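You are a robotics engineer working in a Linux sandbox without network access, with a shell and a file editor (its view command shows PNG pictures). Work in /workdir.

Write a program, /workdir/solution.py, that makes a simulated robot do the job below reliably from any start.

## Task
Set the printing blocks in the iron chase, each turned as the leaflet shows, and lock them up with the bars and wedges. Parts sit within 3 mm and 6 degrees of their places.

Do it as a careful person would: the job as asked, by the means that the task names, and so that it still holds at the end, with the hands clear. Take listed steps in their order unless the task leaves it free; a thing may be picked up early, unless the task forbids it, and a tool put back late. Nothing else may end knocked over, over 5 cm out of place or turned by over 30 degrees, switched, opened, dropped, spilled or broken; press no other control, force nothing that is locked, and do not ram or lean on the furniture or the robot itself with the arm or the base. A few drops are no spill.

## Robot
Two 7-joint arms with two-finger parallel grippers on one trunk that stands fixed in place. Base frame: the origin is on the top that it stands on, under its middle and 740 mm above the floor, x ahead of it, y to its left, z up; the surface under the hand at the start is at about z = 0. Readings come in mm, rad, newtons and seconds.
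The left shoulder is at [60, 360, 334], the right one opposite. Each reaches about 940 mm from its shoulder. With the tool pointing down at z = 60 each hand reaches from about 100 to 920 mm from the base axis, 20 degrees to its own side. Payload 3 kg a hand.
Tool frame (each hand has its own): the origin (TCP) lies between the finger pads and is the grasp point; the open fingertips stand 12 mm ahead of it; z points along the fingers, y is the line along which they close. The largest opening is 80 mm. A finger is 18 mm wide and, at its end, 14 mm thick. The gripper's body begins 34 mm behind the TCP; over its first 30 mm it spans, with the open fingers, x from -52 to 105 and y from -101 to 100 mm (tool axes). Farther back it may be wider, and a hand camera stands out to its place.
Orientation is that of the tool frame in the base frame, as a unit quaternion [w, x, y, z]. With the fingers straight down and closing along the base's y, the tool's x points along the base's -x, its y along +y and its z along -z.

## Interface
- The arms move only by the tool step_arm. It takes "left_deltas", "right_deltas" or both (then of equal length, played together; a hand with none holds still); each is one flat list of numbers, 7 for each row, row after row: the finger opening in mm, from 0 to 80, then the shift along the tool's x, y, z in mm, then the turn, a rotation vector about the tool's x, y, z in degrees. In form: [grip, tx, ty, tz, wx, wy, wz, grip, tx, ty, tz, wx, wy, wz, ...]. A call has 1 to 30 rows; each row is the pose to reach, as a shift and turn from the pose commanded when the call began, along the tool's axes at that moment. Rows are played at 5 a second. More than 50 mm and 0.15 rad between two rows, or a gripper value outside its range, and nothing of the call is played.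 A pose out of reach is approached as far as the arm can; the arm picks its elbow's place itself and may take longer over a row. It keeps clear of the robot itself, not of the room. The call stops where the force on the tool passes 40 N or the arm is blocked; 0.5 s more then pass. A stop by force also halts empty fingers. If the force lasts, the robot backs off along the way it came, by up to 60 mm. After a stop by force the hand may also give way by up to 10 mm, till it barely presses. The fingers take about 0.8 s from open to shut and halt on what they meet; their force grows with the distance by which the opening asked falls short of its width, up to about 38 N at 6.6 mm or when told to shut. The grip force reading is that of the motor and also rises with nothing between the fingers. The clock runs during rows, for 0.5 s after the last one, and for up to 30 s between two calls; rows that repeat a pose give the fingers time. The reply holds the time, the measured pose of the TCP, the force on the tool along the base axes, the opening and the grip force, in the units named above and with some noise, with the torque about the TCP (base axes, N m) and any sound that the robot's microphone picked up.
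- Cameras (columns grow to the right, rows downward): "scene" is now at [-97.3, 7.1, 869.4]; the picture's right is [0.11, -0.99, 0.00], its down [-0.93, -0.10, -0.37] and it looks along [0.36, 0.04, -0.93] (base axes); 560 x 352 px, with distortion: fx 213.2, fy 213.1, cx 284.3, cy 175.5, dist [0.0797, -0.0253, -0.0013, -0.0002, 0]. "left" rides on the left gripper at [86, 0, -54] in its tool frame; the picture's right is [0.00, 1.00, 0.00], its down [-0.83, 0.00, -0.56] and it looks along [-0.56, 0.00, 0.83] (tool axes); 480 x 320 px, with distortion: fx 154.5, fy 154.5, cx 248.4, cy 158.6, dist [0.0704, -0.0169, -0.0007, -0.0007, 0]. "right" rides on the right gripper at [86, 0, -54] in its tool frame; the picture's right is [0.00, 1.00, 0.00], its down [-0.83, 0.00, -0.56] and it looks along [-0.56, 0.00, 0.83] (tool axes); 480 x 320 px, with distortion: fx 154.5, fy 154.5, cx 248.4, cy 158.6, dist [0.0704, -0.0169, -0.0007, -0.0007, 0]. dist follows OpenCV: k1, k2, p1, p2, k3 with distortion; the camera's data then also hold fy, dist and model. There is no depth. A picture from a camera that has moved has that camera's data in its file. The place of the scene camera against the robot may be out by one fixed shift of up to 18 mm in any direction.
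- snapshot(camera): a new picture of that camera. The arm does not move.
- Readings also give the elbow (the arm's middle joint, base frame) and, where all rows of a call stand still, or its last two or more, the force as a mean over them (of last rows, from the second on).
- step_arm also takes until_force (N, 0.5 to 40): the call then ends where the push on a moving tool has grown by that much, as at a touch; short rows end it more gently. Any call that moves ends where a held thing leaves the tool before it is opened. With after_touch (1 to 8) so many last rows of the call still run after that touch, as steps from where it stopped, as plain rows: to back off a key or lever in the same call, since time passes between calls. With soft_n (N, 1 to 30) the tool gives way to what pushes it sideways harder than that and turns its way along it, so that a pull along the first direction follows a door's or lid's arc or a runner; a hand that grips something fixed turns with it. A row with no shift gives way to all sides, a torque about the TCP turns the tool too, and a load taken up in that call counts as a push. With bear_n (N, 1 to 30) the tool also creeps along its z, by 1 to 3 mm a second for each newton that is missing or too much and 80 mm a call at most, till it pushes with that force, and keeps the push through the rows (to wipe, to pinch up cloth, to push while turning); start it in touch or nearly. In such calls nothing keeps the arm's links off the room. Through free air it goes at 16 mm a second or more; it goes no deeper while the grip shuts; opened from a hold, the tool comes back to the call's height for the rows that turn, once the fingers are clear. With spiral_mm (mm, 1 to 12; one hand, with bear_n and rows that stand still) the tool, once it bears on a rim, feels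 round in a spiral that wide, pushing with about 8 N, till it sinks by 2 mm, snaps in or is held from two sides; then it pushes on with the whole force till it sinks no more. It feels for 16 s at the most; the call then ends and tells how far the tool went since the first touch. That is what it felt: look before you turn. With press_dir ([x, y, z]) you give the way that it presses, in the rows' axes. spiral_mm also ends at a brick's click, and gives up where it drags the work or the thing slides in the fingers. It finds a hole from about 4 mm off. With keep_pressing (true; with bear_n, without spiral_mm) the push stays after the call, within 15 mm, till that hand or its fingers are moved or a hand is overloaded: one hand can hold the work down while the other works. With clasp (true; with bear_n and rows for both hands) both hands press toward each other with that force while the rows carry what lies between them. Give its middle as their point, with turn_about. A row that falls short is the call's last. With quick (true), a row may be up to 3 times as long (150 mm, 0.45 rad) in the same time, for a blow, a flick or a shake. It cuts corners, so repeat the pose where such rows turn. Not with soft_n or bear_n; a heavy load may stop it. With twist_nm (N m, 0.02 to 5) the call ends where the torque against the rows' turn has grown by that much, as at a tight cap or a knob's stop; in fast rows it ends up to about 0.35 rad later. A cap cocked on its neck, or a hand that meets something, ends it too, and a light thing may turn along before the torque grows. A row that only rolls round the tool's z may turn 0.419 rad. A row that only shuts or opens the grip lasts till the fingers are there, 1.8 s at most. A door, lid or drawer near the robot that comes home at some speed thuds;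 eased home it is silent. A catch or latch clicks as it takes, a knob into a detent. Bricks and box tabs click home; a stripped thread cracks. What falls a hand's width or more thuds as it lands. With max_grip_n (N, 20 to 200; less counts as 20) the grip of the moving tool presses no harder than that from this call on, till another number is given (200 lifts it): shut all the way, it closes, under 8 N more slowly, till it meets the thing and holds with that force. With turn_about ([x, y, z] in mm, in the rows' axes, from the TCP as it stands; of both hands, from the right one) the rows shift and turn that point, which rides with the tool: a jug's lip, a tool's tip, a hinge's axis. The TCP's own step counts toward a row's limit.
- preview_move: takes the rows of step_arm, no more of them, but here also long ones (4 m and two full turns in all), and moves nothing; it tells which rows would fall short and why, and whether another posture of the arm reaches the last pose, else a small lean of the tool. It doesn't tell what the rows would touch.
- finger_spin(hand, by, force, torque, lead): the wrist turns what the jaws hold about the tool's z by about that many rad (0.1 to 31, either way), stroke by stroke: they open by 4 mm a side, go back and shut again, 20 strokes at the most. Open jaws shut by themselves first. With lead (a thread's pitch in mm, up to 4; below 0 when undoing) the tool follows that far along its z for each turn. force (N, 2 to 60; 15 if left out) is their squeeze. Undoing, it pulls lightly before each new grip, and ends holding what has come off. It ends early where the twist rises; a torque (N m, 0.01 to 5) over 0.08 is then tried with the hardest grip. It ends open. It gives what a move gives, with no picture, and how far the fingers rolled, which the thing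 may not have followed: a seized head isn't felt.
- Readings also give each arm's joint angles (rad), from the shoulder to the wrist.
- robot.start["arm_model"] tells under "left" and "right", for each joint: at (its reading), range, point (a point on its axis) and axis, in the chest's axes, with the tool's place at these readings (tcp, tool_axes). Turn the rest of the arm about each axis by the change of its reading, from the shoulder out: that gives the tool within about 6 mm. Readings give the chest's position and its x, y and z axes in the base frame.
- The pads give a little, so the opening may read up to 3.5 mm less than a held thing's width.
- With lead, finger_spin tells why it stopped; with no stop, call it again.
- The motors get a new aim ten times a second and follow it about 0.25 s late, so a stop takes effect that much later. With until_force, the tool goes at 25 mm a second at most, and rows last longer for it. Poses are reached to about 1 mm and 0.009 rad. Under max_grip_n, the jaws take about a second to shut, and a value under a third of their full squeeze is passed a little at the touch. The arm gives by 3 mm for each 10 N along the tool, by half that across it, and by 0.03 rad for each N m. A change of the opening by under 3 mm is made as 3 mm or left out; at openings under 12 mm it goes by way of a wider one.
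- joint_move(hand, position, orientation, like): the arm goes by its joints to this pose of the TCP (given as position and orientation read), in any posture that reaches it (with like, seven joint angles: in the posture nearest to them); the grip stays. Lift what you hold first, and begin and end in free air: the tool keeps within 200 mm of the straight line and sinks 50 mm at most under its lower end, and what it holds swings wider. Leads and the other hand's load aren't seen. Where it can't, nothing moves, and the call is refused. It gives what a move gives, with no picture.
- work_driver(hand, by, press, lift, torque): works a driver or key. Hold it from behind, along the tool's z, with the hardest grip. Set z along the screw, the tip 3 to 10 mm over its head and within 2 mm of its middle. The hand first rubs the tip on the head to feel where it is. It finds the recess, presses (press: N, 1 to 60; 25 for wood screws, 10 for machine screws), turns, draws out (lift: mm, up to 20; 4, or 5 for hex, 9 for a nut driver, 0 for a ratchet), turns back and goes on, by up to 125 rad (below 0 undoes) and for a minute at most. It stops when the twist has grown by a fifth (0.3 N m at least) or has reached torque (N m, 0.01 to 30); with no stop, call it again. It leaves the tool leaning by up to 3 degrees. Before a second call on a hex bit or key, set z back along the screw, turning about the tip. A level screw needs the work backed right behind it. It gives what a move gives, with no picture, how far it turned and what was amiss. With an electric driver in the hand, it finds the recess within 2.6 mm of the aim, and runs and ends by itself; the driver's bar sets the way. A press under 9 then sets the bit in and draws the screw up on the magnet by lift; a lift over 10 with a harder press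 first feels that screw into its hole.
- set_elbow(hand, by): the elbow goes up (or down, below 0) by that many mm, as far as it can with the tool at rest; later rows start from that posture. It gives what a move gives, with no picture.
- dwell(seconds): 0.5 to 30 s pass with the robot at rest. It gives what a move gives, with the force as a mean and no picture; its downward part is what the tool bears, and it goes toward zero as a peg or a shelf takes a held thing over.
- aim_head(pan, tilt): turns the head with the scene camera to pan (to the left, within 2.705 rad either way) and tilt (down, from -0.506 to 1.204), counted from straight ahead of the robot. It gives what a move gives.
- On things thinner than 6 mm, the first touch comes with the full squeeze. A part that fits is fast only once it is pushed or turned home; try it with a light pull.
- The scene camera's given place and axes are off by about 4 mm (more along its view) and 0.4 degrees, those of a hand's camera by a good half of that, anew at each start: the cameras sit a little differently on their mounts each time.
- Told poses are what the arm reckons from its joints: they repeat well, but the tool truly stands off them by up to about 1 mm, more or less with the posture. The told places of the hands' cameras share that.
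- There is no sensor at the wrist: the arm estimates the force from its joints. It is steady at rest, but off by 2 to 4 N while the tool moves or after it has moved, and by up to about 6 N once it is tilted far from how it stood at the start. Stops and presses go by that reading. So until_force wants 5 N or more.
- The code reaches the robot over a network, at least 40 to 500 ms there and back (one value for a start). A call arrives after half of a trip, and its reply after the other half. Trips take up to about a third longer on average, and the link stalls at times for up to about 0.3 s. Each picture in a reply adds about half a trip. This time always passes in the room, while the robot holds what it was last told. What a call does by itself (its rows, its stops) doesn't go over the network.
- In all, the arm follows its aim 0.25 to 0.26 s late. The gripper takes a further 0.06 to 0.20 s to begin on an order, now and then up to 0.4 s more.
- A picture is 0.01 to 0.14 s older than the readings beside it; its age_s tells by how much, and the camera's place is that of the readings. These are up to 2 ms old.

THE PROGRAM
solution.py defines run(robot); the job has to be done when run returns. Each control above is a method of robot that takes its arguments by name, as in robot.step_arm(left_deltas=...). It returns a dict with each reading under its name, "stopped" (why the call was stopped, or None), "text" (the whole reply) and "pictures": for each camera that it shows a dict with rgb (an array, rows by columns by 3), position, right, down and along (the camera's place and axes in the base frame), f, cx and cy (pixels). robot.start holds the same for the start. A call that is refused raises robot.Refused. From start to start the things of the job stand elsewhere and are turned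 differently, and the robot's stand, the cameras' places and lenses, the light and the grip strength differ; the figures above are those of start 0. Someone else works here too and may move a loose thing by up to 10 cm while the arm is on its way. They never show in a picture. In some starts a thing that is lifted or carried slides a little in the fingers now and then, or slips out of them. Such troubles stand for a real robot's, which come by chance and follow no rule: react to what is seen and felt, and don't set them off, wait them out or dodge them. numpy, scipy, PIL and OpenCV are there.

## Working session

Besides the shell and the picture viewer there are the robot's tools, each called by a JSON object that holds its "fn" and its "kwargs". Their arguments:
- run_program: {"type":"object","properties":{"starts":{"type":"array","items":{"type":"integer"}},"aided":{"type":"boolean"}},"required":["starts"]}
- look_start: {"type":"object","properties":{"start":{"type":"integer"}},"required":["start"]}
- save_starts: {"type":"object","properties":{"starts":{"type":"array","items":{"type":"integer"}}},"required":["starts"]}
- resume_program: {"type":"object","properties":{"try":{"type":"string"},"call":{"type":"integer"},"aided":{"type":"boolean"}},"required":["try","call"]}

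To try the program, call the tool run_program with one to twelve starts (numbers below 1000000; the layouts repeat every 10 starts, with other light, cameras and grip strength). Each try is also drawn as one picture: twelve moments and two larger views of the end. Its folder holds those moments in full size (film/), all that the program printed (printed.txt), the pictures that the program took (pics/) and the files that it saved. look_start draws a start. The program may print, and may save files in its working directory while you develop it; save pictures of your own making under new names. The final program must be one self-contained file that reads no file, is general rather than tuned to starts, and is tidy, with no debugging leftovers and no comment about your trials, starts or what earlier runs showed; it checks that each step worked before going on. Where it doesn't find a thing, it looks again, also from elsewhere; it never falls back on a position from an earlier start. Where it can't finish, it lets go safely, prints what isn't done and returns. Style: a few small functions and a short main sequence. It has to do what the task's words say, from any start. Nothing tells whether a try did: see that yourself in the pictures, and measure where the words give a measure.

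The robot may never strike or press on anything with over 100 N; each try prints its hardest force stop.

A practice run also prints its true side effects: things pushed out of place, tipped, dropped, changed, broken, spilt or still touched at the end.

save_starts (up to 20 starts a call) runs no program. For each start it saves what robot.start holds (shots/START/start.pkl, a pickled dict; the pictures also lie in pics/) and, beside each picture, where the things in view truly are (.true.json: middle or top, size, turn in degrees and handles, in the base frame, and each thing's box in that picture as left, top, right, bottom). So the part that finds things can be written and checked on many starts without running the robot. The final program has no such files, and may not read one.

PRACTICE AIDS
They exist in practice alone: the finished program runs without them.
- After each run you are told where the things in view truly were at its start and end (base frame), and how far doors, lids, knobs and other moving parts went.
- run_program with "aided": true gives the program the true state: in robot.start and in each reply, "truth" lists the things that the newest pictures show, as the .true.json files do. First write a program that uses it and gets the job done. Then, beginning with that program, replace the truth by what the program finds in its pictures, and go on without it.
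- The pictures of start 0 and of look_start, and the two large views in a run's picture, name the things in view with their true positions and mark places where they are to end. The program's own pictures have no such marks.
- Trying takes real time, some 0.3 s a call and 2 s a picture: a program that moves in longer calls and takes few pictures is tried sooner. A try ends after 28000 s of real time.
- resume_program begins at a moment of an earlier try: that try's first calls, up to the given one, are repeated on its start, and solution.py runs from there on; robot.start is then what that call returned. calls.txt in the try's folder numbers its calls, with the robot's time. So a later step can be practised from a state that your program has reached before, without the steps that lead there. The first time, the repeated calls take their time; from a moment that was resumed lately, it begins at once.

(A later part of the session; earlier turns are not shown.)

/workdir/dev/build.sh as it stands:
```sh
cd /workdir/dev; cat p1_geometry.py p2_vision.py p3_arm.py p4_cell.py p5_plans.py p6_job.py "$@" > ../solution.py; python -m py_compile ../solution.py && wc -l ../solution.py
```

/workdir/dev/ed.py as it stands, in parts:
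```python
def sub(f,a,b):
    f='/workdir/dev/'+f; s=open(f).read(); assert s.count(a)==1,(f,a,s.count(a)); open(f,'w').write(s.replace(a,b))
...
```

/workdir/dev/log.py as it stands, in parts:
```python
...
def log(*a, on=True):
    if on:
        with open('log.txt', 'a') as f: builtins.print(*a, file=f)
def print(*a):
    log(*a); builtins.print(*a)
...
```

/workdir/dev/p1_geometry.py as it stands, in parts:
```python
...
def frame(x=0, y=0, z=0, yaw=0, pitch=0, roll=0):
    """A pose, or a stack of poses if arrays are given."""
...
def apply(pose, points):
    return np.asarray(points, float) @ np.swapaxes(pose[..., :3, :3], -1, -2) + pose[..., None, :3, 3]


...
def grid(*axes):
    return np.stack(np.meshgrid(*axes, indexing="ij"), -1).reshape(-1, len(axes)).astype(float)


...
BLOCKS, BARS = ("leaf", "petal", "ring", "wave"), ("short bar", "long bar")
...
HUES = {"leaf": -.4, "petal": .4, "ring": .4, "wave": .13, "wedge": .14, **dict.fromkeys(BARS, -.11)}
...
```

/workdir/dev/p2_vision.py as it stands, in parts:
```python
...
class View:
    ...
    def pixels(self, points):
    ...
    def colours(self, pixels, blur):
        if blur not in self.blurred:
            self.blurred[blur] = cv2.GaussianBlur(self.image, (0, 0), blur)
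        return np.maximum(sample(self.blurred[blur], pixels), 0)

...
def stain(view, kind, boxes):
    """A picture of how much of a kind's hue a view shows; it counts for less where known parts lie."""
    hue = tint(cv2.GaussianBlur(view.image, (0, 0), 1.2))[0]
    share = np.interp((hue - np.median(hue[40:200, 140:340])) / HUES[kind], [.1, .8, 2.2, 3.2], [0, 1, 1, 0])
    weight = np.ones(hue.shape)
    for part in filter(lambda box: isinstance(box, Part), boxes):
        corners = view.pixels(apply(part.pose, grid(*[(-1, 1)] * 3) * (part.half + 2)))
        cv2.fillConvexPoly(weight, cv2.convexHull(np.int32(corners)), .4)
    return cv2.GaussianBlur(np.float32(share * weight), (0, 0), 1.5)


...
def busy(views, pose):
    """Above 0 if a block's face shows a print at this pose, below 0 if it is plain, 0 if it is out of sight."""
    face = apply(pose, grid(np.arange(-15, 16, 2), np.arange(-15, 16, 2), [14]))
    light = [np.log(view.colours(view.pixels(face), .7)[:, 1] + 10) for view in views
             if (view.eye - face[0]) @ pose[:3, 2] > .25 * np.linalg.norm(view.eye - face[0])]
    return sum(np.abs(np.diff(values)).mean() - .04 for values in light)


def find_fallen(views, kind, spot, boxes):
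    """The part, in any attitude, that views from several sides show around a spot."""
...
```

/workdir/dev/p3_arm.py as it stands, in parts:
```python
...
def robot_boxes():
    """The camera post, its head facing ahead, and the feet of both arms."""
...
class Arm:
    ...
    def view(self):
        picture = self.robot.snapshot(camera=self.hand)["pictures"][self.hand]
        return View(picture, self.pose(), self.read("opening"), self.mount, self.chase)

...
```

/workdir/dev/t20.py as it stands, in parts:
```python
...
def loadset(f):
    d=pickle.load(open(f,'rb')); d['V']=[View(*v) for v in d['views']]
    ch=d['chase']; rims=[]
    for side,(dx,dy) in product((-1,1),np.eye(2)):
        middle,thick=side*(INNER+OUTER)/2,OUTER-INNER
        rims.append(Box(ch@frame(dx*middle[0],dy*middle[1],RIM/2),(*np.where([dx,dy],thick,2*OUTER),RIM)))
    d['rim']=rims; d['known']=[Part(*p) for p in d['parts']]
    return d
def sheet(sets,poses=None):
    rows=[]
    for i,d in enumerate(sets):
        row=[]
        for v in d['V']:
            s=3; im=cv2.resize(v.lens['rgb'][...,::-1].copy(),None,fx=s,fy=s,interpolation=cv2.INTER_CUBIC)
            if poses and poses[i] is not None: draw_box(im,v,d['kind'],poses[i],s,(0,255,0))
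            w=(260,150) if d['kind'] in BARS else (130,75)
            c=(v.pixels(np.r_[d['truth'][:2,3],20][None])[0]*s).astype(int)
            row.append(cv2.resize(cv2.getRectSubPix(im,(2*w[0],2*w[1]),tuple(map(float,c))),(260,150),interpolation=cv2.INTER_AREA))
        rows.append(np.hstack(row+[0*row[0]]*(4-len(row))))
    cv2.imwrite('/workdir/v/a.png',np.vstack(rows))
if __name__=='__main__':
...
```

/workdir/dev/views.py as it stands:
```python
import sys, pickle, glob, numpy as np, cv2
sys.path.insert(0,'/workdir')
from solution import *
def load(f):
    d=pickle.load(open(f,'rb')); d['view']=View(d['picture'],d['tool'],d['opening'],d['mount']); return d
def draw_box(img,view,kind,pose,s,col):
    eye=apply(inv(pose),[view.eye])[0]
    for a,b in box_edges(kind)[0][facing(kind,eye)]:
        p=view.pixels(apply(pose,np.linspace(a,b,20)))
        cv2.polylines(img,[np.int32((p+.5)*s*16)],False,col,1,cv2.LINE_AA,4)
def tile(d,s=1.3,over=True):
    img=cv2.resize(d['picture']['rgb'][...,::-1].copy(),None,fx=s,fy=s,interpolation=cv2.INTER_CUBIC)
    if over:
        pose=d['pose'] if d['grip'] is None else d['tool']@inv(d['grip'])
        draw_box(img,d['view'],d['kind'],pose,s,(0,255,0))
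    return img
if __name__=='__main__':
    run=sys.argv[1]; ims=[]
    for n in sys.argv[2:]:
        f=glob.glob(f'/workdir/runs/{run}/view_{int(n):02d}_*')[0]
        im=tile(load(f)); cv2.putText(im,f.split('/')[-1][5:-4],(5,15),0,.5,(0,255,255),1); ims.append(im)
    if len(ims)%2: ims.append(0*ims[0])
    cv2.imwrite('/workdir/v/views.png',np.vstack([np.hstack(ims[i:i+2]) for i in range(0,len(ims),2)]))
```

```bash
cd /workdir/dev; cat > /tmp/b.py <<'E'
import sys,glob; sys.path.insert(0,'/workdir/dev')
from t20 import *
fs=sorted(glob.glob('../runs/0*/fall_*.pkl'))+sorted(glob.glob('../runs/0*/set_*.pkl'))
for f in fs:
    d=loadset(f)
    if d['kind'] not in BLOCKS: continue
    p=d['truth']; out=[]
    for pose,h,w in [(p,14,15),(p@frame(roll=180),14,15),(p@frame(roll=90),22.5,9),(p@frame(roll=-90),22.5,9)]:
        face = apply(pose, grid(np.arange(-15, 16, 3), np.arange(-w, w+1, 3), [h])); o=[]
        for v in d['V']:
            c=(v.eye-face.mean(0))@pose[:3,2]/np.linalg.norm(v.eye-face.mean(0))
            if c>.1:
                val=np.log(v.colours(v.pixels(face), .7).mean(1) + 20)
                o.append('%.2f:%.3f'%(c,np.abs(np.diff(val)).mean()))
        out.append(' '.join(o))
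    print(f[8:], d['kind'], 'tilt %.0f'%np.degrees(np.arccos(p[2,2].clip(-1,1))), '|', ' | '.join(out))
E
python /tmp/b.py 2>&1 | head -60; ls ../runs/*/ | grep -v -E "^(view|state|fall)" | grep pkl | sed 's/_.*//' | sort | uniq -c; head -30 t22.py
```

```text
029_start8/fall_01.pkl wave tilt 32 | 0.64:0.328 1.00:0.428 0.60:0.214 0.28:0.100 |  |  | 0.31:0.031 0.40:0.014 0.92:0.035
029_start8/fall_02.pkl wave tilt 0 | 0.79:0.395 0.79:0.392 0.79:0.240 0.79:0.344 |  | 0.50:0.027 | 0.51:0.036
029_start8/fall_04.pkl ring tilt 0 | 0.72:0.289 0.72:0.207 0.73:0.238 0.84:0.274 |  | 0.44:0.036 | 0.58:0.022
029_start8/fall_05.pkl ring tilt 0 | 0.79:0.299 0.79:0.289 0.79:0.216 0.79:0.250 |  | 0.51:0.058 | 0.50:0.054
029_start8/fall_06.pkl leaf tilt 14 | 0.74:0.185 0.92:0.225 0.71:0.174 0.55:0.178 |  | 0.30:0.055 0.73:0.057 | 0.25:0.118
029_start8/fall_07.pkl leaf tilt 0 | 0.85:0.215 0.86:0.232 0.68:0.128 0.68:0.162 |  | 0.32:0.046 | 0.14:0.330 0.64:0.087
029_start8/fall_15.pkl petal tilt 15 | 0.73:0.148 0.54:0.196 0.73:0.217 0.93:0.160 |  | 0.55:0.044 0.43:0.028 | 0.22:0.059 0.10:0.085
029_start8/fall_16.pkl petal tilt 0 | 0.79:0.197 0.79:0.149 0.79:0.118 0.78:0.162 |  | 0.51:0.069 | 0.50:0.031
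030_start15/fall_05.pkl petal tilt 91 | 0.23:0.044 0.74:0.074 0.36:0.038 | 0.20:0.098 | 0.66:0.023 0.58:0.032 0.72:0.017 0.94:0.031 | 
030_start15/fall_06.pkl petal tilt 179 |  | 0.80:0.027 0.79:0.031 0.78:0.047 0.96:0.042 | 0.51:0.049 | 0.15:0.061
030_start15/fall_07.pkl petal tilt 89 | 0.40:0.135 0.14:0.089 | 0.34:0.037 0.35:0.031 |  | 0.73:0.013 0.76:0.009 0.76:0.103 0.95:0.015
030_start15/fall_08.pkl petal tilt 90 | 0.19:0.091 | 0.56:0.039 | 0.74:0.011 0.75:0.014 0.76:0.056 0.96:0.023 | 
030_start15/fall_09.pkl petal tilt 89 | 0.37:0.156 0.40:0.166 | 0.38:0.030 0.34:0.029 |  | 0.75:0.103 0.74:0.026 0.73:0.011 0.75:0.021
030_start15/fall_10.pkl petal tilt 0 | 0.79:0.171 0.80:0.172 0.78:0.151 0.96:0.170 |  | 0.49:0.029 | 0.16:0.134
030_start15/fall_11.pkl wave tilt 1 | 0.68:0.281 0.67:0.259 0.72:0.203 0.73:0.226 |  | 0.52:0.049 0.25:0.044 | 0.16:0.071 0.47:0.036
030_start15/fall_12.pkl wave tilt 0 | 0.79:0.261 0.78:0.212 0.78:0.168 0.79:0.246 |  | 0.31:0.066 0.34:0.110 | 0.33:0.028 0.30:0.071
030_start15/fall_15.pkl wave tilt 15 | 0.94:0.399 0.61:0.202 0.51:0.113 0.79:0.208 |  | 0.69:0.048 0.38:0.118 | 0.21:0.033
030_start15/fall_16.pkl wave tilt 0 | 0.79:0.265 0.78:0.171 0.78:0.177 0.79:0.265 |  | 0.50:0.044 | 0.52:0.094
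      2 block
      1 flat
      1 inrim
      1 limits.pkl
      2 rim
     38 snap
      1 top
import sys,time; sys.path.insert(0,'/workdir/dev')
from t20 import *
np.set_printoptions(precision=2,suppress=True,linewidth=170)
names='rim_wave block_petal top_ring inrim_leaf block_wave flat_wedge rim_wedge'.split()
def allsets():
    import os
    if os.path.exists('/tmp/found.pkl'): found=pickle.load(open('/tmp/found.pkl','rb'))
    else: found={}
    fix=[]; S={}
    for n in names:
        d=loadset(f'/workdir/runs/026_start8/{n}.pkl')
        for p in d['known']:
            for a,b in fix:
                if np.allclose(p.pose,a): p.pose=b
        d['rest']=d['rim']+robot_boxes(); d['spot']=d['truth'][:3,3].copy()
        if n not in found: found[n]=find_fallen(d['V'],d['kind'],d['spot'],d['known']+d['rest']).pose
        d['f']=Part(d['kind'],found[n]); fix.append((d['truth'],found[n])); S[n]=d
    pickle.dump(found,open('/tmp/found.pkl','wb'))
    return S
if __name__=='__main__':
  S=allsets(); rows=[]
  for n,k in (('top_ring','wave'),('top_ring','wedge'),('inrim_leaf','wedge'),('block_wave','long bar'),('rim_wave','wave')):
    d=S[n]; known=[p for p in d['known'] if k!='long bar' or p.kind!=k]+[d['f']]
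    g=find_fallen(d['V'],k,d['spot'],known+d['rest']); print(n,k,g.rating,g.pose[:3,3])
    row=[]
    for v in d['V']:
        s=3; im=cv2.resize(v.lens['rgb'][...,::-1].copy(),None,fx=s,fy=s,interpolation=cv2.INTER_CUBIC)
        for p in known: draw_box(im,v,p.kind,p.pose,s,(0,255,255))
        draw_box(im,v,k,g.pose,s,(0,255,0))
        c=(v.pixels((d['spot'] if k=='long bar' else g.pose[:3,3])[None])[0]*s)
```

```bash
cd /workdir/dev; cat > /tmp/e.py <<'E'
from ed import *
sub('p2_vision.py','''    face = apply(pose, grid(np.arange(-15, 16, 2), np.arange(-15, 16, 2), [14]))
    light = [np.log(view.colours(view.pixels(face), .7)[:, 1] + 10) for view in views
             if (view.eye - face[0]) @ pose[:3, 2] > .25 * np.linalg.norm(view.eye - face[0])]
    return sum(np.abs(np.diff(values)).mean() - .04 for values in light)''','''    face = apply(pose, grid(np.arange(-15, 16, 3), np.arange(-15, 16, 3), [14]))
    light = [np.log(view.colours(view.pixels(face), .7).mean(1) + 20) for view in views
             if (view.eye - face[0]) @ pose[:3, 2] > .15 * np.linalg.norm(view.eye - face[0])]
    return sum(np.abs(np.diff(values)).mean() - .085 for values in light)''')
E
cat ed.py; PYTHONPATH=. python /tmp/e.py; sh build.sh log.py
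cat > /tmp/b.py <<'E'
import sys,glob; sys.path.insert(0,'/workdir/dev')
from t20 import *
rows=[]
for f,k in (('030_start15/fall_13','wedge'),('030_start15/fall_11','wave'),('030_start15/fall_11','long bar')):
    d=loadset(f'../runs/{f}.pkl')
    rows.append(np.hstack([v.lens['rgb'][40:240,70:420,::-1] for v in d['V']]))
    rows.append(np.hstack([np.repeat(np.uint8(255*stain(v,k,[]).clip(0,1))[40:240,70:420,None],3,2) for v in d['V']]))
cv2.imwrite('/workdir/v/a.png',np.vstack(rows))
E
python /tmp/b.py
```

```text
def sub(f,a,b):
    f='/workdir/dev/'+f; s=open(f).read(); assert s.count(a)==1,(f,a,s.count(a)); open(f,'w').write(s.replace(a,b))
def between(f,a,b,new):
    f='/workdir/dev/'+f; s=open(f).read(); i=s.index(a); j=s.index(b,i) if b else len(s); open(f,'w').write(s[:i]+new+s[j:])
1569 ../solution.py
```

View /workdir/v/a.png

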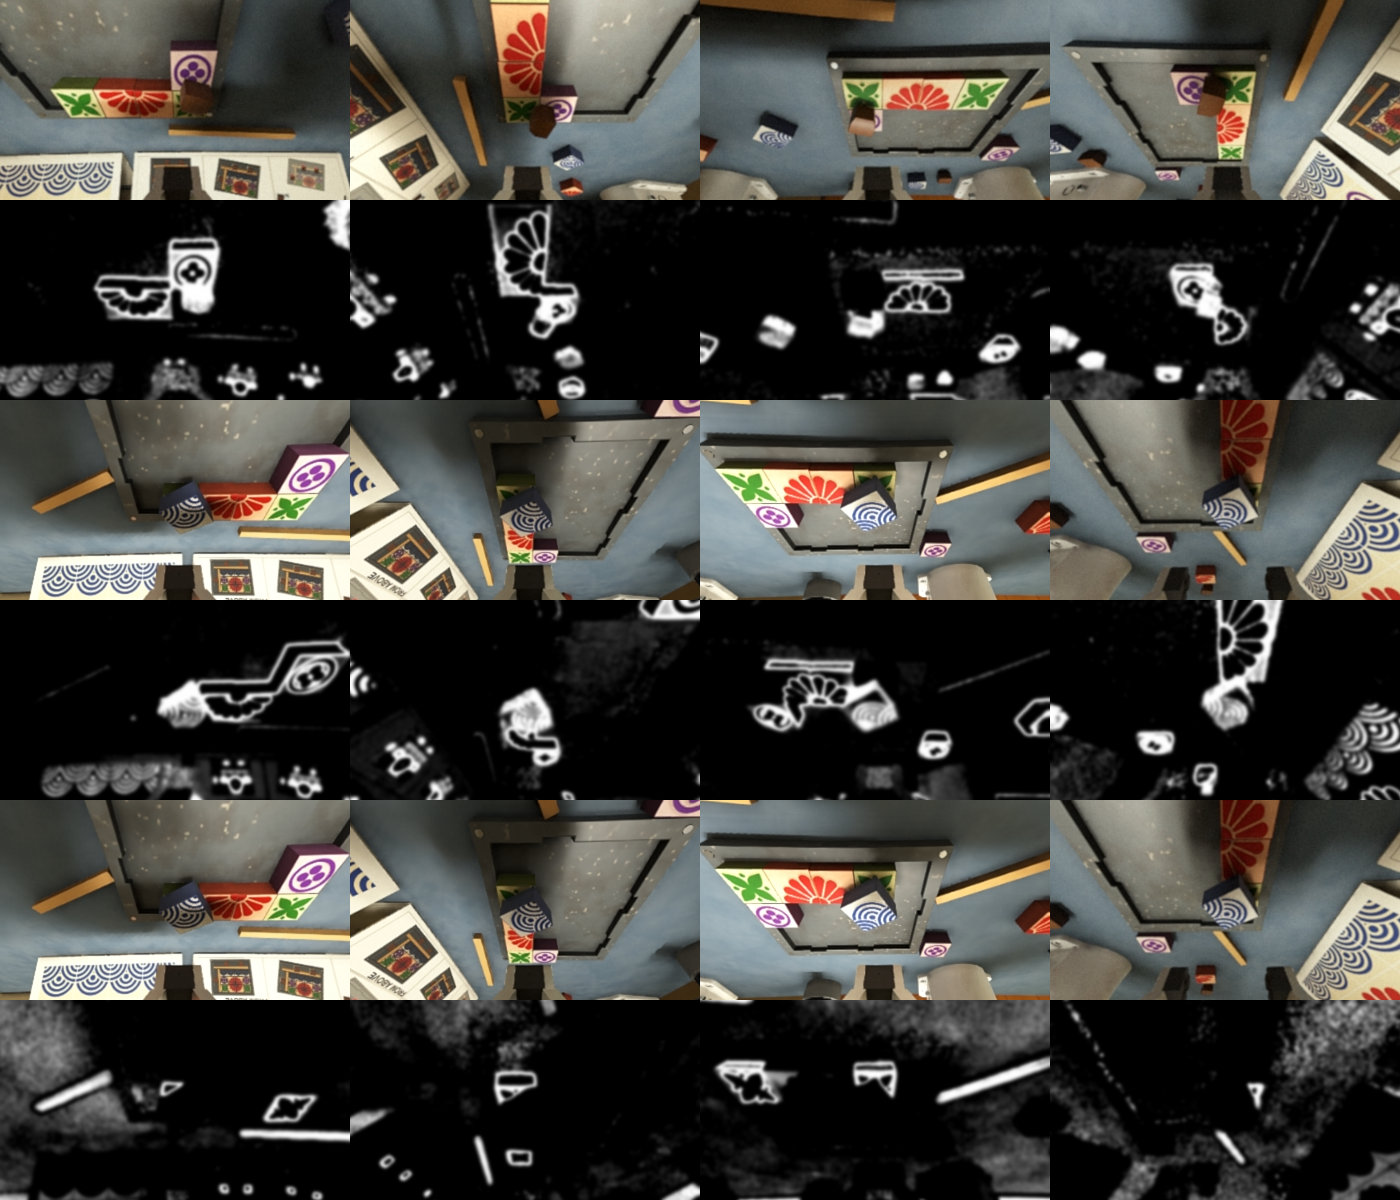

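```bash
cd /workdir/dev; cat > /tmp/e.py <<'E'
from ed import *
sub('p2_vision.py','''    """A picture of how much of a kind's hue a view shows; it counts for less where known parts lie."""''','''    """A picture of how much of a kind's hue a view shows; where known parts lie, it may be theirs and counts for less."""''')
sub('p2_vision.py','''    weight = np.ones(hue.shape)
    for part in filter(lambda box: isinstance(box, Part), boxes):
        corners = view.pixels(apply(part.pose, grid(*[(-1, 1)] * 3) * (part.half + 2)))
        cv2.fillConvexPoly(weight, cv2.convexHull(np.int32(corners)), .4)
    return cv2.GaussianBlur(np.float32(share * weight), (0, 0), 1.5)''','''    known, alike = np.zeros((2, *hue.shape))
    for part in filter(lambda box: isinstance(box, Part), boxes):
        corners = view.pixels(apply(part.pose, grid(*[(-1, 1)] * 3) * (part.half + 2)))
        cv2.fillConvexPoly(alike if .5 < HUES[part.kind] / HUES[kind] < 2 else known, cv2.convexHull(np.int32(corners)), 1)
    share = np.select([alike > 0, known > 0], [.45 * share, .85 * ndimage.grey_opening(share, 7)], share)
    return cv2.GaussianBlur(np.float32(share), (0, 0), 1.5)''')
E
cp p2_vision.py /tmp/p2_old.py
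cat > t27.py <<'E'
import sys,glob; sys.path.insert(0,'/workdir/dev')
from t20 import *
np.set_printoptions(precision=0,suppress=True,linewidth=170)
for f in ['030_start15/fall_%02d'%i for i in (1,5,11,13,15,17)]+['029_start8/fall_%02d'%i for i in (1,4,6,15)]:
    d=loadset(f'../runs/{f}.pkl'); rest=d['rim']+robot_boxes()
    g=find_fallen(d['V'],d['kind'],d['spot'],d['known']+rest)
    out=[]
    for k in ('wedge','wave','petal','ring','leaf','short bar'):
        h=find_fallen(d['V'],k,d['spot'],d['known']+[g]+rest)
        out.append('%s %.2f%s'%(k,h.rating,'' if np.linalg.norm(h.pose[:2,3]-d['spot'][:2])<50 else '*'))
    print(f,d['kind'],g.pose[:3,3],'%.2f'%g.rating,'|',', '.join(out),flush=True)
E
(time python t27.py) > /tmp/old.txt 2>&1; PYTHONPATH=. python /tmp/e.py; sh build.sh log.py; python t27.py > /tmp/new.txt 2>&1; cat /tmp/old.txt /tmp/new.txt | head -40
```

```text
1570 ../solution.py
Traceback (most recent call last):
  File "/workdir/dev/t27.py", line 11, in <module>
    print(f,d['kind'],g.pose[:3,3],'%.2f'%g.rating,'|',', '.join(out),flush=True)
    ~~~~~^^^^^^^^^^^^^^^^^^^^^^^^^^^^^^^^^^^^^^^^^^^^^^^^^^^^^^^^^^^^^^^^^^^^^^^^
TypeError: print() got an unexpected keyword argument 'flush'

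real	0m21.978s
user	0m21.966s
sys	0m0.128s
Traceback (most recent call last):
  File "/workdir/dev/t27.py", line 11, in <module>
    print(f,d['kind'],g.pose[:3,3],'%.2f'%g.rating,'|',', '.join(out),flush=True)
    ~~~~~^^^^^^^^^^^^^^^^^^^^^^^^^^^^^^^^^^^^^^^^^^^^^^^^^^^^^^^^^^^^^^^^^^^^^^^^
TypeError: print() got an unexpected keyword argument 'flush'
```

```bash
cd /workdir/dev; sed -i 's/,flush=True//' t27.py; export OMP_NUM_THREADS=1; (python t27.py > /tmp/new.txt 2>&1 &) ; sleep 8; cp p2_vision.py /tmp/p2_new.py; cp /tmp/p2_old.py p2_vision.py; sh build.sh log.py; (sleep 8; cp /tmp/p2_new.py p2_vision.py; sh build.sh log.py) & python t27.py > /tmp/old.txt 2>&1; sleep 15; cat /tmp/old.txt; echo; cat /tmp/new.txt
```

```text
1569 ../solution.py
1570 ../solution.py
030_start15/fall_01 wedge [430. 105.  15.] 1.43 | wedge 0.60*, wave 0.49*, petal 0.48*, ring 0.46*, leaf 0.54, short bar 0.52
030_start15/fall_05 petal [372.  72.  23.] 1.52 | wedge 0.51, wave 0.57, petal 0.53, ring 0.46*, leaf 0.59, short bar 0.50*
030_start15/fall_11 wave [ 357. -152.   47.] 1.06 | wedge 0.67*, wave 0.52*, petal 0.52*, ring 0.52*, leaf 0.43*, short bar 0.61*
030_start15/fall_13 wedge [348. -20.  50.] 0.89 | wedge 0.57, wave 0.48, petal 0.50, ring 0.50, leaf 0.49*, short bar 0.52*
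030_start15/fall_15 wave [354. 310.  20.] 1.18 | wedge 0.62, wave 0.54, petal 0.53*, ring 0.54*, leaf 0.32*, short bar 0.00*
030_start15/fall_17 wedge [347. -21.  49.] 1.01 | wedge 0.57*, wave 0.50*, petal 0.45*, ring 0.44*, leaf 0.47*, short bar 0.51*
029_start8/fall_01 wave [290.  44.  22.] 1.42 | wedge 0.49*, wave 0.42, petal 0.51*, ring 0.51*, leaf 0.32*, short bar 0.31*
029_start8/fall_04 ring [ 268. -286.   41.] 1.17 | wedge 1.06*, wave 0.93*, petal 0.48, ring 0.48*, leaf 0.44*, short bar 0.60*
029_start8/fall_06 leaf [318. 279.  26.] 1.55 | wedge 0.60*, wave 0.47*, petal 0.50*, ring 0.51*, leaf 0.54, short bar 0.45*
029_start8/fall_15 petal [255.  98.  26.] 1.58 | wedge 0.58*, wave 0.41*, petal 0.57*, ring 0.59*, leaf 0.53*, short bar 0.42*

030_start15/fall_01 wedge [430. 105.  15.] 1.45 | wedge 0.62*, wave 0.49*, petal 0.50*, ring 0.48*, leaf 0.56, short bar 0.51
030_start15/fall_05 petal [372.  72.  23.] 1.52 | wedge 0.50*, wave 0.37*, petal 0.55, ring 0.53*, leaf 0.61, short bar 0.50*
030_start15/fall_11 wave [ 357. -152.   47.] 1.22 | wedge 0.89*, wave 0.59*, petal 0.51*, ring 0.51*, leaf 0.42*, short bar 0.62*
030_start15/fall_13 wedge [348. -21.  49.] 1.14 | wedge 0.55, wave 0.57*, petal 0.51, ring 0.51, leaf 0.00*, short bar 0.53*
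030_start15/fall_15 wave [354. 310.  20.] 1.24 | wedge 0.64, wave 0.60, petal 0.55*, ring 0.55*, leaf 0.22*, short bar 0.00*
030_start15/fall_17 wedge [348. -21.  49.] 1.34 | wedge 0.60*, wave 0.55*, petal 0.44*, ring 0.46*, leaf 0.47*, short bar 0.52*
029_start8/fall_01 wave [290.  44.  22.] 1.42 | wedge 0.65*, wave 0.46, petal 0.54*, ring 0.52*, leaf 0.35*, short bar 0.30*
029_start8/fall_04 ring [ 268. -286.   41.] 1.37 | wedge 1.04*, wave 0.95*, petal 0.51*, ring 0.50*, leaf 0.44*, short bar 0.60*
029_start8/fall_06 leaf [318. 279.  26.] 1.55 | wedge 0.57*, wave 0.43*, petal 0.52*, ring 0.52*, leaf 0.57, short bar 0.56*
029_start8/fall_15 petal [255.  98.  26.] 1.58 | wedge 0.61*, wave 0.42*, petal 0.61*, ring 0.62*, leaf 0.54*, short bar 0.41*
```

```bash
cd /workdir; sh dev/build.sh log.py; grep -c "grey_opening" solution.py
```

```text
1570 ../solution.py
1
```

{"fn": "run_program", "kwargs": {"starts": [12,16,18,19,21,24]}}

```text
start 12: the program ran to its end; ended at 940 s after 544 calls; force stops 0; side effects: none; picture: runs/031_start12/film.png
truly, at the start (base frame, mm): green leaf block middle [454.0, -47.0, 14.0], turned 128.0 degrees; red petal block middle [224.0, -284.0, 14.0], turned -80.0 degrees; red petal block middle [159.0, 22.0, 14.0], turned 150.0 degrees; green leaf block middle [337.0, -168.0, 14.0], turned -103.0 degrees; purple ring block middle [152.0, -97.0, 14.0], turned -151.0 degrees; red petal block middle [240.0, 334.0, 14.0], turned -105.0 degrees; red petal block middle [77.0, -178.0, 14.0], turned 32.0 degrees; purple ring block middle [192.0, 141.0, 14.0], turned 121.0 degrees; blue wave block middle [-2.0, 205.0, 14.0], turned -144.0 degrees; blue wave block middle [203.0, -202.0, 14.0], turned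 170.0 degrees; blue wave block middle [279.0, -360.0, 14.0], turned -105.0 degrees; blue wave block middle [223.0, 447.0, 14.0], turned 69.0 degrees; short locking bar middle [467.0, -194.0, 7.0], turned -99.0 degrees; long locking bar middle [399.0, 291.0, 7.0], turned 72.0 degrees; brown wedge middle [424.0, -480.0, 13.0], turned -8.0 degrees; brown wedge middle [306.0, -244.0, 13.0], turned 14.0 degrees
truly, at the end (base frame, mm): green leaf block middle [372.0, -57.0, 20.0], turned 90.0 degrees; red petal block middle [371.0, 33.0, 20.0], turned -90.0 degrees; red petal block middle [326.0, -12.0, 20.0], turned 90.0 degrees; green leaf block middle [371.0, 78.0, 20.0], turned -90.0 degrees; purple ring block middle [326.0, -57.0, 20.0], turned -90.0 degrees; red petal block middle [372.0, -12.0, 20.0], turned -180.0 degrees; red petal block middle [326.0, 33.0, 20.0], turned 0.0 degrees; purple ring block middle [326.0, 78.0, 20.0], turned 90.0 degrees; blue wave block middle [281.0, -57.0, 20.0], turned -90.0 degrees; blue wave block middle [281.0, 78.0, 20.0], turned -90.0 degrees; blue wave block middle [281.0, 33.0, 20.0], turned -90.0 degrees; blue wave block middle [281.0, -12.0, 20.0], turned -90.0 degrees; short locking bar middle [326.0, -87.0, 13.0], turned -180.0 degrees; long locking bar middle [252.0, -10.0, 13.0], turned 90.0 degrees; brown wedge middle [230.0, 55.0, 19.0], turned 89.0 degrees; brown wedge middle [228.0, -36.0, 19.0], turned -90.0 degrees
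Trying again: the left arm finds no way.

start 16: the program ran to its end; ended at 1008 s after 580 calls; force stops 2, the hardest at 48 N; side effects: none; picture: runs/031_start16/film.png
truly, at the start (base frame, mm): green leaf block middle [448.0, 90.0, 14.0], turned -120.0 degrees; red petal block middle [165.0, -128.0, 14.0], turned -16.0 degrees; red petal block middle [104.0, 198.0, 14.0], turned -110.0 degrees; green leaf block middle [435.0, -6.0, 14.0], turned -2.0 degrees; purple ring block middle [210.0, -343.0, 14.0], turned -98.0 degrees; red petal block middle [192.0, 389.0, 14.0], turned 64.0 degrees; red petal block middle [38.0, -185.0, 14.0], turned -99.0 degrees; purple ring block middle [201.0, 264.0, 14.0], turned 148.0 degrees; blue wave block middle [151.0, 20.0, 14.0], turned 119.0 degrees; blue wave block middle [170.0, -248.0, 14.0], turned -55.0 degrees; blue wave block middle [366.0, -169.0, 14.0], turned 77.0 degrees; blue wave block middle [273.0, 356.0, 14.0], turned 155.0 degrees; short locking bar middle [448.0, -433.0, 7.0], turned -71.0 degrees; long locking bar middle [423.0, 278.0, 7.0], turned 60.0 degrees; brown wedge middle [402.0, -289.0, 13.0], turned -97.0 degrees; brown wedge middle [230.0, -164.0, 13.0], turned 159.0 degrees
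truly, at the end (base frame, mm): green leaf block middle [372.0, -57.0, 20.0], turned -180.0 degrees; red petal block middle [371.0, 33.0, 20.0], turned -90.0 degrees; red petal block middle [372.0, -12.0, 20.0], turned -180.0 degrees; green leaf block middle [371.0, 78.0, 20.0], turned 0.0 degrees; purple ring block middle [327.0, -57.0, 20.0], turned -90.0 degrees; red petal block middle [326.0, -12.0, 20.0], turned 90.0 degrees; red petal block middle [326.0, 33.0, 20.0], turned 0.0 degrees; purple ring block middle [326.0, 78.0, 20.0], turned 90.0 degrees; blue wave block middle [282.0, -57.0, 20.0], turned -90.0 degrees; blue wave block middle [281.0, -12.0, 20.0], turned -90.0 degrees; blue wave block middle [281.0, 78.0, 20.0], turned -90.0 degrees; blue wave block middle [281.0, 33.0, 20.0], turned -90.0 degrees; short locking bar middle [326.0, -87.0, 13.0], turned 0.0 degrees; long locking bar middle [252.0, -10.0, 13.0], turned 90.0 degrees; brown wedge middle [229.0, 54.0, 19.0], turned -1.0 degrees; brown wedge middle [326.0, -109.0, 19.0], turned 0.0 degrees
Trying again: a short bar is not where it was.

start 18: the program ran to its end; ended at 1261 s after 616 calls; force stops 1, the hardest at 48 N; side effects: none; picture: runs/031_start18/film.png
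truly, at the start (base frame, mm): green leaf block middle [312.0, 390.0, 14.0], turned 39.0 degrees; red petal block middle [303.0, -163.0, 14.0], turned -65.0 degrees; red petal block middle [150.0, 117.0, 14.0], turned 163.0 degrees; green leaf block middle [264.0, -286.0, 14.0], turned -48.0 degrees; purple ring block middle [164.0, -74.0, 14.0], turned -23.0 degrees; red petal block middle [267.0, 604.0, 14.0], turned -162.0 degrees; red petal block middle [441.0, -8.0, 14.0], turned 101.0 degrees; purple ring block middle [203.0, 439.0, 14.0], turned 179.0 degrees; blue wave block middle [428.0, 380.0, 14.0], turned 83.0 degrees; blue wave block middle [437.0, -150.0, 14.0], turned 89.0 degrees; blue wave block middle [455.0, 94.0, 14.0], turned -106.0 degrees; blue wave block middle [463.0, 477.0, 14.0], turned 122.0 degrees; short locking bar middle [521.0, -235.0, 7.0], turned 174.0 degrees; long locking bar middle [374.0, 454.0, 7.0], turned -90.0 degrees; brown wedge middle [440.0, 239.0, 13.0], turned -7.0 degrees; brown wedge middle [63.0, -98.0, 13.0], turned 53.0 degrees
truly, at the end (base frame, mm): green leaf block middle [371.0, 143.0, 20.0], turned 0.0 degrees; red petal block middle [371.0, 188.0, 20.0], turned -180.0 degrees; red petal block middle [326.0, 233.0, 20.0], turned 0.0 degrees; green leaf block middle [371.0, 278.0, 20.0], turned 90.0 degrees; purple ring block middle [326.0, 278.0, 20.0], turned 0.0 degrees; red petal block middle [326.0, 188.0, 20.0], turned 90.0 degrees; red petal block middle [371.0, 233.0, 20.0], turned -90.0 degrees; purple ring block middle [326.0, 143.0, 20.0], turned -180.0 degrees; blue wave block middle [281.0, 143.0, 20.0], turned -90.0 degrees; blue wave block middle [281.0, 233.0, 20.0], turned -90.0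 degrees; blue wave block middle [281.0, 278.0, 20.0], turned -90.0 degrees; blue wave block middle [281.0, 188.0, 20.0], turned -90.0 degrees; short locking bar middle [326.0, 113.0, 13.0], turned -180.0 degrees; long locking bar middle [252.0, 190.0, 13.0], turned -90.0 degrees; brown wedge middle [229.0, 254.0, 19.0], turned 0.0 degrees; brown wedge middle [327.0, 91.0, 19.0], turned 90.0 degrees
Trying again: a short bar is not where it was.
Trying again: there is no room to get at the long bar this way.

start 19: the program ran to its end; ended at 1008 s after 576 calls; force stops 0; side effects: none; picture: runs/031_start19/film.png
truly, at the start (base frame, mm): green leaf block middle [382.0, 424.0, 14.0], turned 148.0 degrees; red petal block middle [457.0, 230.0, 14.0], turned 106.0 degrees; green leaf block middle [380.0, -275.0, 14.0], turned 46.0 degrees; purple ring block middle [467.0, -161.0, 14.0], turned -179.0 degrees; red petal block middle [342.0, 665.0, 14.0], turned 171.0 degrees; red petal block middle [238.0, -90.0, 14.0], turned -6.0 degrees; purple ring block middle [464.0, 340.0, 14.0], turned 123.0 degrees; blue wave block middle [227.0, 371.0, 14.0], turned -139.0 degrees; blue wave block middle [253.0, 29.0, 14.0], turned 80.0 degrees; blue wave block middle [174.0, 63.0, 14.0], turned -73.0 degrees; short locking bar middle [400.0, -111.0, 7.0], turned -92.0 degrees; brown wedge middle [168.0, 244.0, 13.0], turned 24.0 degrees; brown wedge middle [326.0, -80.0, 13.0], turned -156.0 degrees; brown wedge middle [450.0, -229.0, 13.0], turned 73.0 degrees; pattern leaflet middle [620.0, 390.0, 133.0], turned -90.0 degrees; layout card middle [619.0, -52.0, 115.0], turned -91.0 degrees
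truly, at the end (base frame, mm): green leaf block middle [372.0, 143.0, 20.0], turned 90.0 degrees; red petal block middle [372.0, 233.0, 20.0], turned -90.0 degrees; red petal block middle [327.0, 187.0, 20.0], turned 90.0 degrees; green leaf block middle [372.0, 278.0, 20.0], turned 90.0 degrees; purple ring block middle [327.0, 278.0, 20.0], turned -180.0 degrees; red petal block middle [372.0, 188.0, 20.0], turned 180.0 degrees; red petal block middle [327.0, 232.0, 20.0], turned 0.0 degrees; purple ring block middle [327.0, 142.0, 20.0], turned 90.0 degrees; blue wave block middle [282.0, 187.0, 20.0], turned -90.0 degrees; blue wave block middle [282.0, 232.0, 20.0], turned -90.0 degrees; blue wave block middle [282.0, 277.0, 20.0], turned -90.0 degrees; blue wave block middle [282.0, 142.0, 20.0], turned -90.0 degrees; short locking bar middle [326.0, 113.0, 13.0], turned 0.0 degrees; long locking bar middle [252.0, 190.0, 13.0], turned -90.0 degrees; brown wedge middle [326.0, 90.0, 19.0], turned 0.0 degrees; brown wedge middle [229.0, 255.0, 19.0], turned -90.0 degrees
Trying again: the left arm finds no way.

start 21: the program ran to its end; ended at 1224 s after 609 calls; force stops 1, the hardest at 40 N; side effects: none; picture: runs/031_start21/film.png
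truly, at the start (base frame, mm): green leaf block middle [175.0, 246.0, 14.0], turned 81.0 degrees; red petal block middle [260.0, -225.0, 14.0], turned -23.0 degrees; red petal block middle [290.0, 314.0, 14.0], turned 34.0 degrees; green leaf block middle [36.0, -212.0, 14.0], turned -45.0 degrees; purple ring block middle [148.0, -244.0, 14.0], turned -151.0 degrees; red petal block middle [174.0, 470.0, 14.0], turned 5.0 degrees; red petal block middle [340.0, -120.0, 14.0], turned 47.0 degrees; purple ring block middle [444.0, 252.0, 14.0], turned 59.0 degrees; blue wave block middle [305.0, 469.0, 14.0], turned 94.0 degrees; blue wave block middle [368.0, -320.0, 14.0], turned -106.0 degrees; blue wave block middle [462.0, 10.0, 14.0], turned 170.0 degrees; blue wave block middle [453.0, 115.0, 14.0], turned -89.0 degrees; short locking bar middle [473.0, -111.0, 7.0], turned 51.0 degrees; long locking bar middle [434.0, 443.0, 7.0], turned 85.0 degrees; brown wedge middle [111.0, -61.0, 13.0], turned 130.0 degrees; brown wedge middle [343.0, -241.0, 13.0], turned -63.0 degrees
truly, at the end (base frame, mm): green leaf block middle [371.0, 43.0, 20.0], turned 0.0 degrees; red petal block middle [326.0, 133.0, 20.0], turned 0.0 degrees; red petal block middle [371.0, 133.0, 20.0], turned -90.0 degrees; green leaf block middle [371.0, 178.0, 20.0], turned 0.0 degrees; purple ring block middle [326.0, 43.0, 20.0], turned -180.0 degrees; red petal block middle [326.0, 88.0, 20.0], turned 90.0 degrees; red petal block middle [371.0, 88.0, 20.0], turned -180.0 degrees; purple ring block middle [326.0, 178.0, 20.0], turned 90.0 degrees; blue wave block middle [281.0, 43.0, 20.0], turned -90.0 degrees; blue wave block middle [281.0, 88.0, 20.0], turned -90.0 degrees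; blue wave block middle [281.0, 133.0, 20.0], turned -90.0 degrees; blue wave block middle [281.0, 178.0, 20.0], turned -90.0 degrees; short locking bar middle [326.0, 13.0, 13.0], turned 0.0 degrees; long locking bar middle [252.0, 90.0, 13.0], turned -90.0 degrees; brown wedge middle [229.0, 155.0, 19.0], turned -180.0 degrees; brown wedge middle [228.0, 65.0, 19.0], turned -90.0 degrees
Trying again: a leaf is not where it was.

start 24: the program ran to its end; ended at 1316 s after 714 calls; force stops 2, the hardest at 40 N; side effects: none; picture: runs/031_start24/film.png
truly, at the start (base frame, mm): green leaf block middle [461.0, 322.0, 14.0], turned -51.0 degrees; red petal block middle [470.0, 15.0, 14.0], turned -97.0 degrees; red petal block middle [180.0, 360.0, 14.0], turned 124.0 degrees; green leaf block middle [382.0, -223.0, 14.0], turned 176.0 degrees; purple ring block middle [150.0, -101.0, 14.0], turned 141.0 degrees; red petal block middle [242.0, 475.0, 14.0], turned 70.0 degrees; red petal block middle [91.0, 175.0, 14.0], turned -40.0 degrees; purple ring block middle [50.0, 546.0, 14.0], turned 93.0 degrees; blue wave block middle [302.0, 349.0, 14.0], turned -16.0 degrees; blue wave block middle [215.0, -189.0, 14.0], turned 1.0 degrees; blue wave block middle [469.0, -173.0, 14.0], turned -97.0 degrees; blue wave block middle [173.0, 279.0, 14.0], turned 104.0 degrees; short locking bar middle [384.0, -101.0, 7.0], turned -88.0 degrees; long locking bar middle [383.0, 502.0, 7.0], turned -81.0 degrees; brown wedge middle [464.0, 92.0, 13.0], turned -152.0 degrees; brown wedge middle [456.0, 194.0, 13.0], turned 87.0 degrees
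truly, at the end (base frame, mm): green leaf block middle [372.0, 277.0, 20.0], turned 180.0 degrees; red petal block middle [372.0, 232.0, 20.0], turned -90.0 degrees; red petal block middle [327.0, 232.0, 20.0], turned 0.0 degrees; green leaf block middle [372.0, 142.0, 20.0], turned -90.0 degrees; purple ring block middle [327.0, 142.0, 20.0], turned -180.0 degrees; red petal block middle [327.0, 187.0, 20.0], turned 90.0 degrees; red petal block middle [372.0, 187.0, 20.0], turned 180.0 degrees; purple ring block middle [327.0, 277.0, 20.0], turned -90.0 degrees; blue wave block middle [282.0, 232.0, 20.0], turned -90.0 degrees; blue wave block middle [282.0, 187.0, 20.0], turned -90.0 degrees; blue wave block middle [282.0, 277.0, 20.0], turned -90.0 degrees; blue wave block middle [282.0, 142.0, 20.0], turned -90.0 degrees; short locking bar middle [326.0, 113.0, 13.0], turned 0.0 degrees; long locking bar middle [252.0, 189.0, 13.0], turned 90.0 degrees; brown wedge middle [229.0, 164.0, 19.0], turned 180.0 degrees; brown wedge middle [327.0, 90.0, 19.0], turned -90.0 degrees
Trying again: a leaf slipped out of the fingers.
Trying again: a petal slipped out of the fingers.
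Trying again: a petal is not where it was.
Trying again: a short bar is not where it was.
Trying again: a long bar slipped out of the fingers.
```

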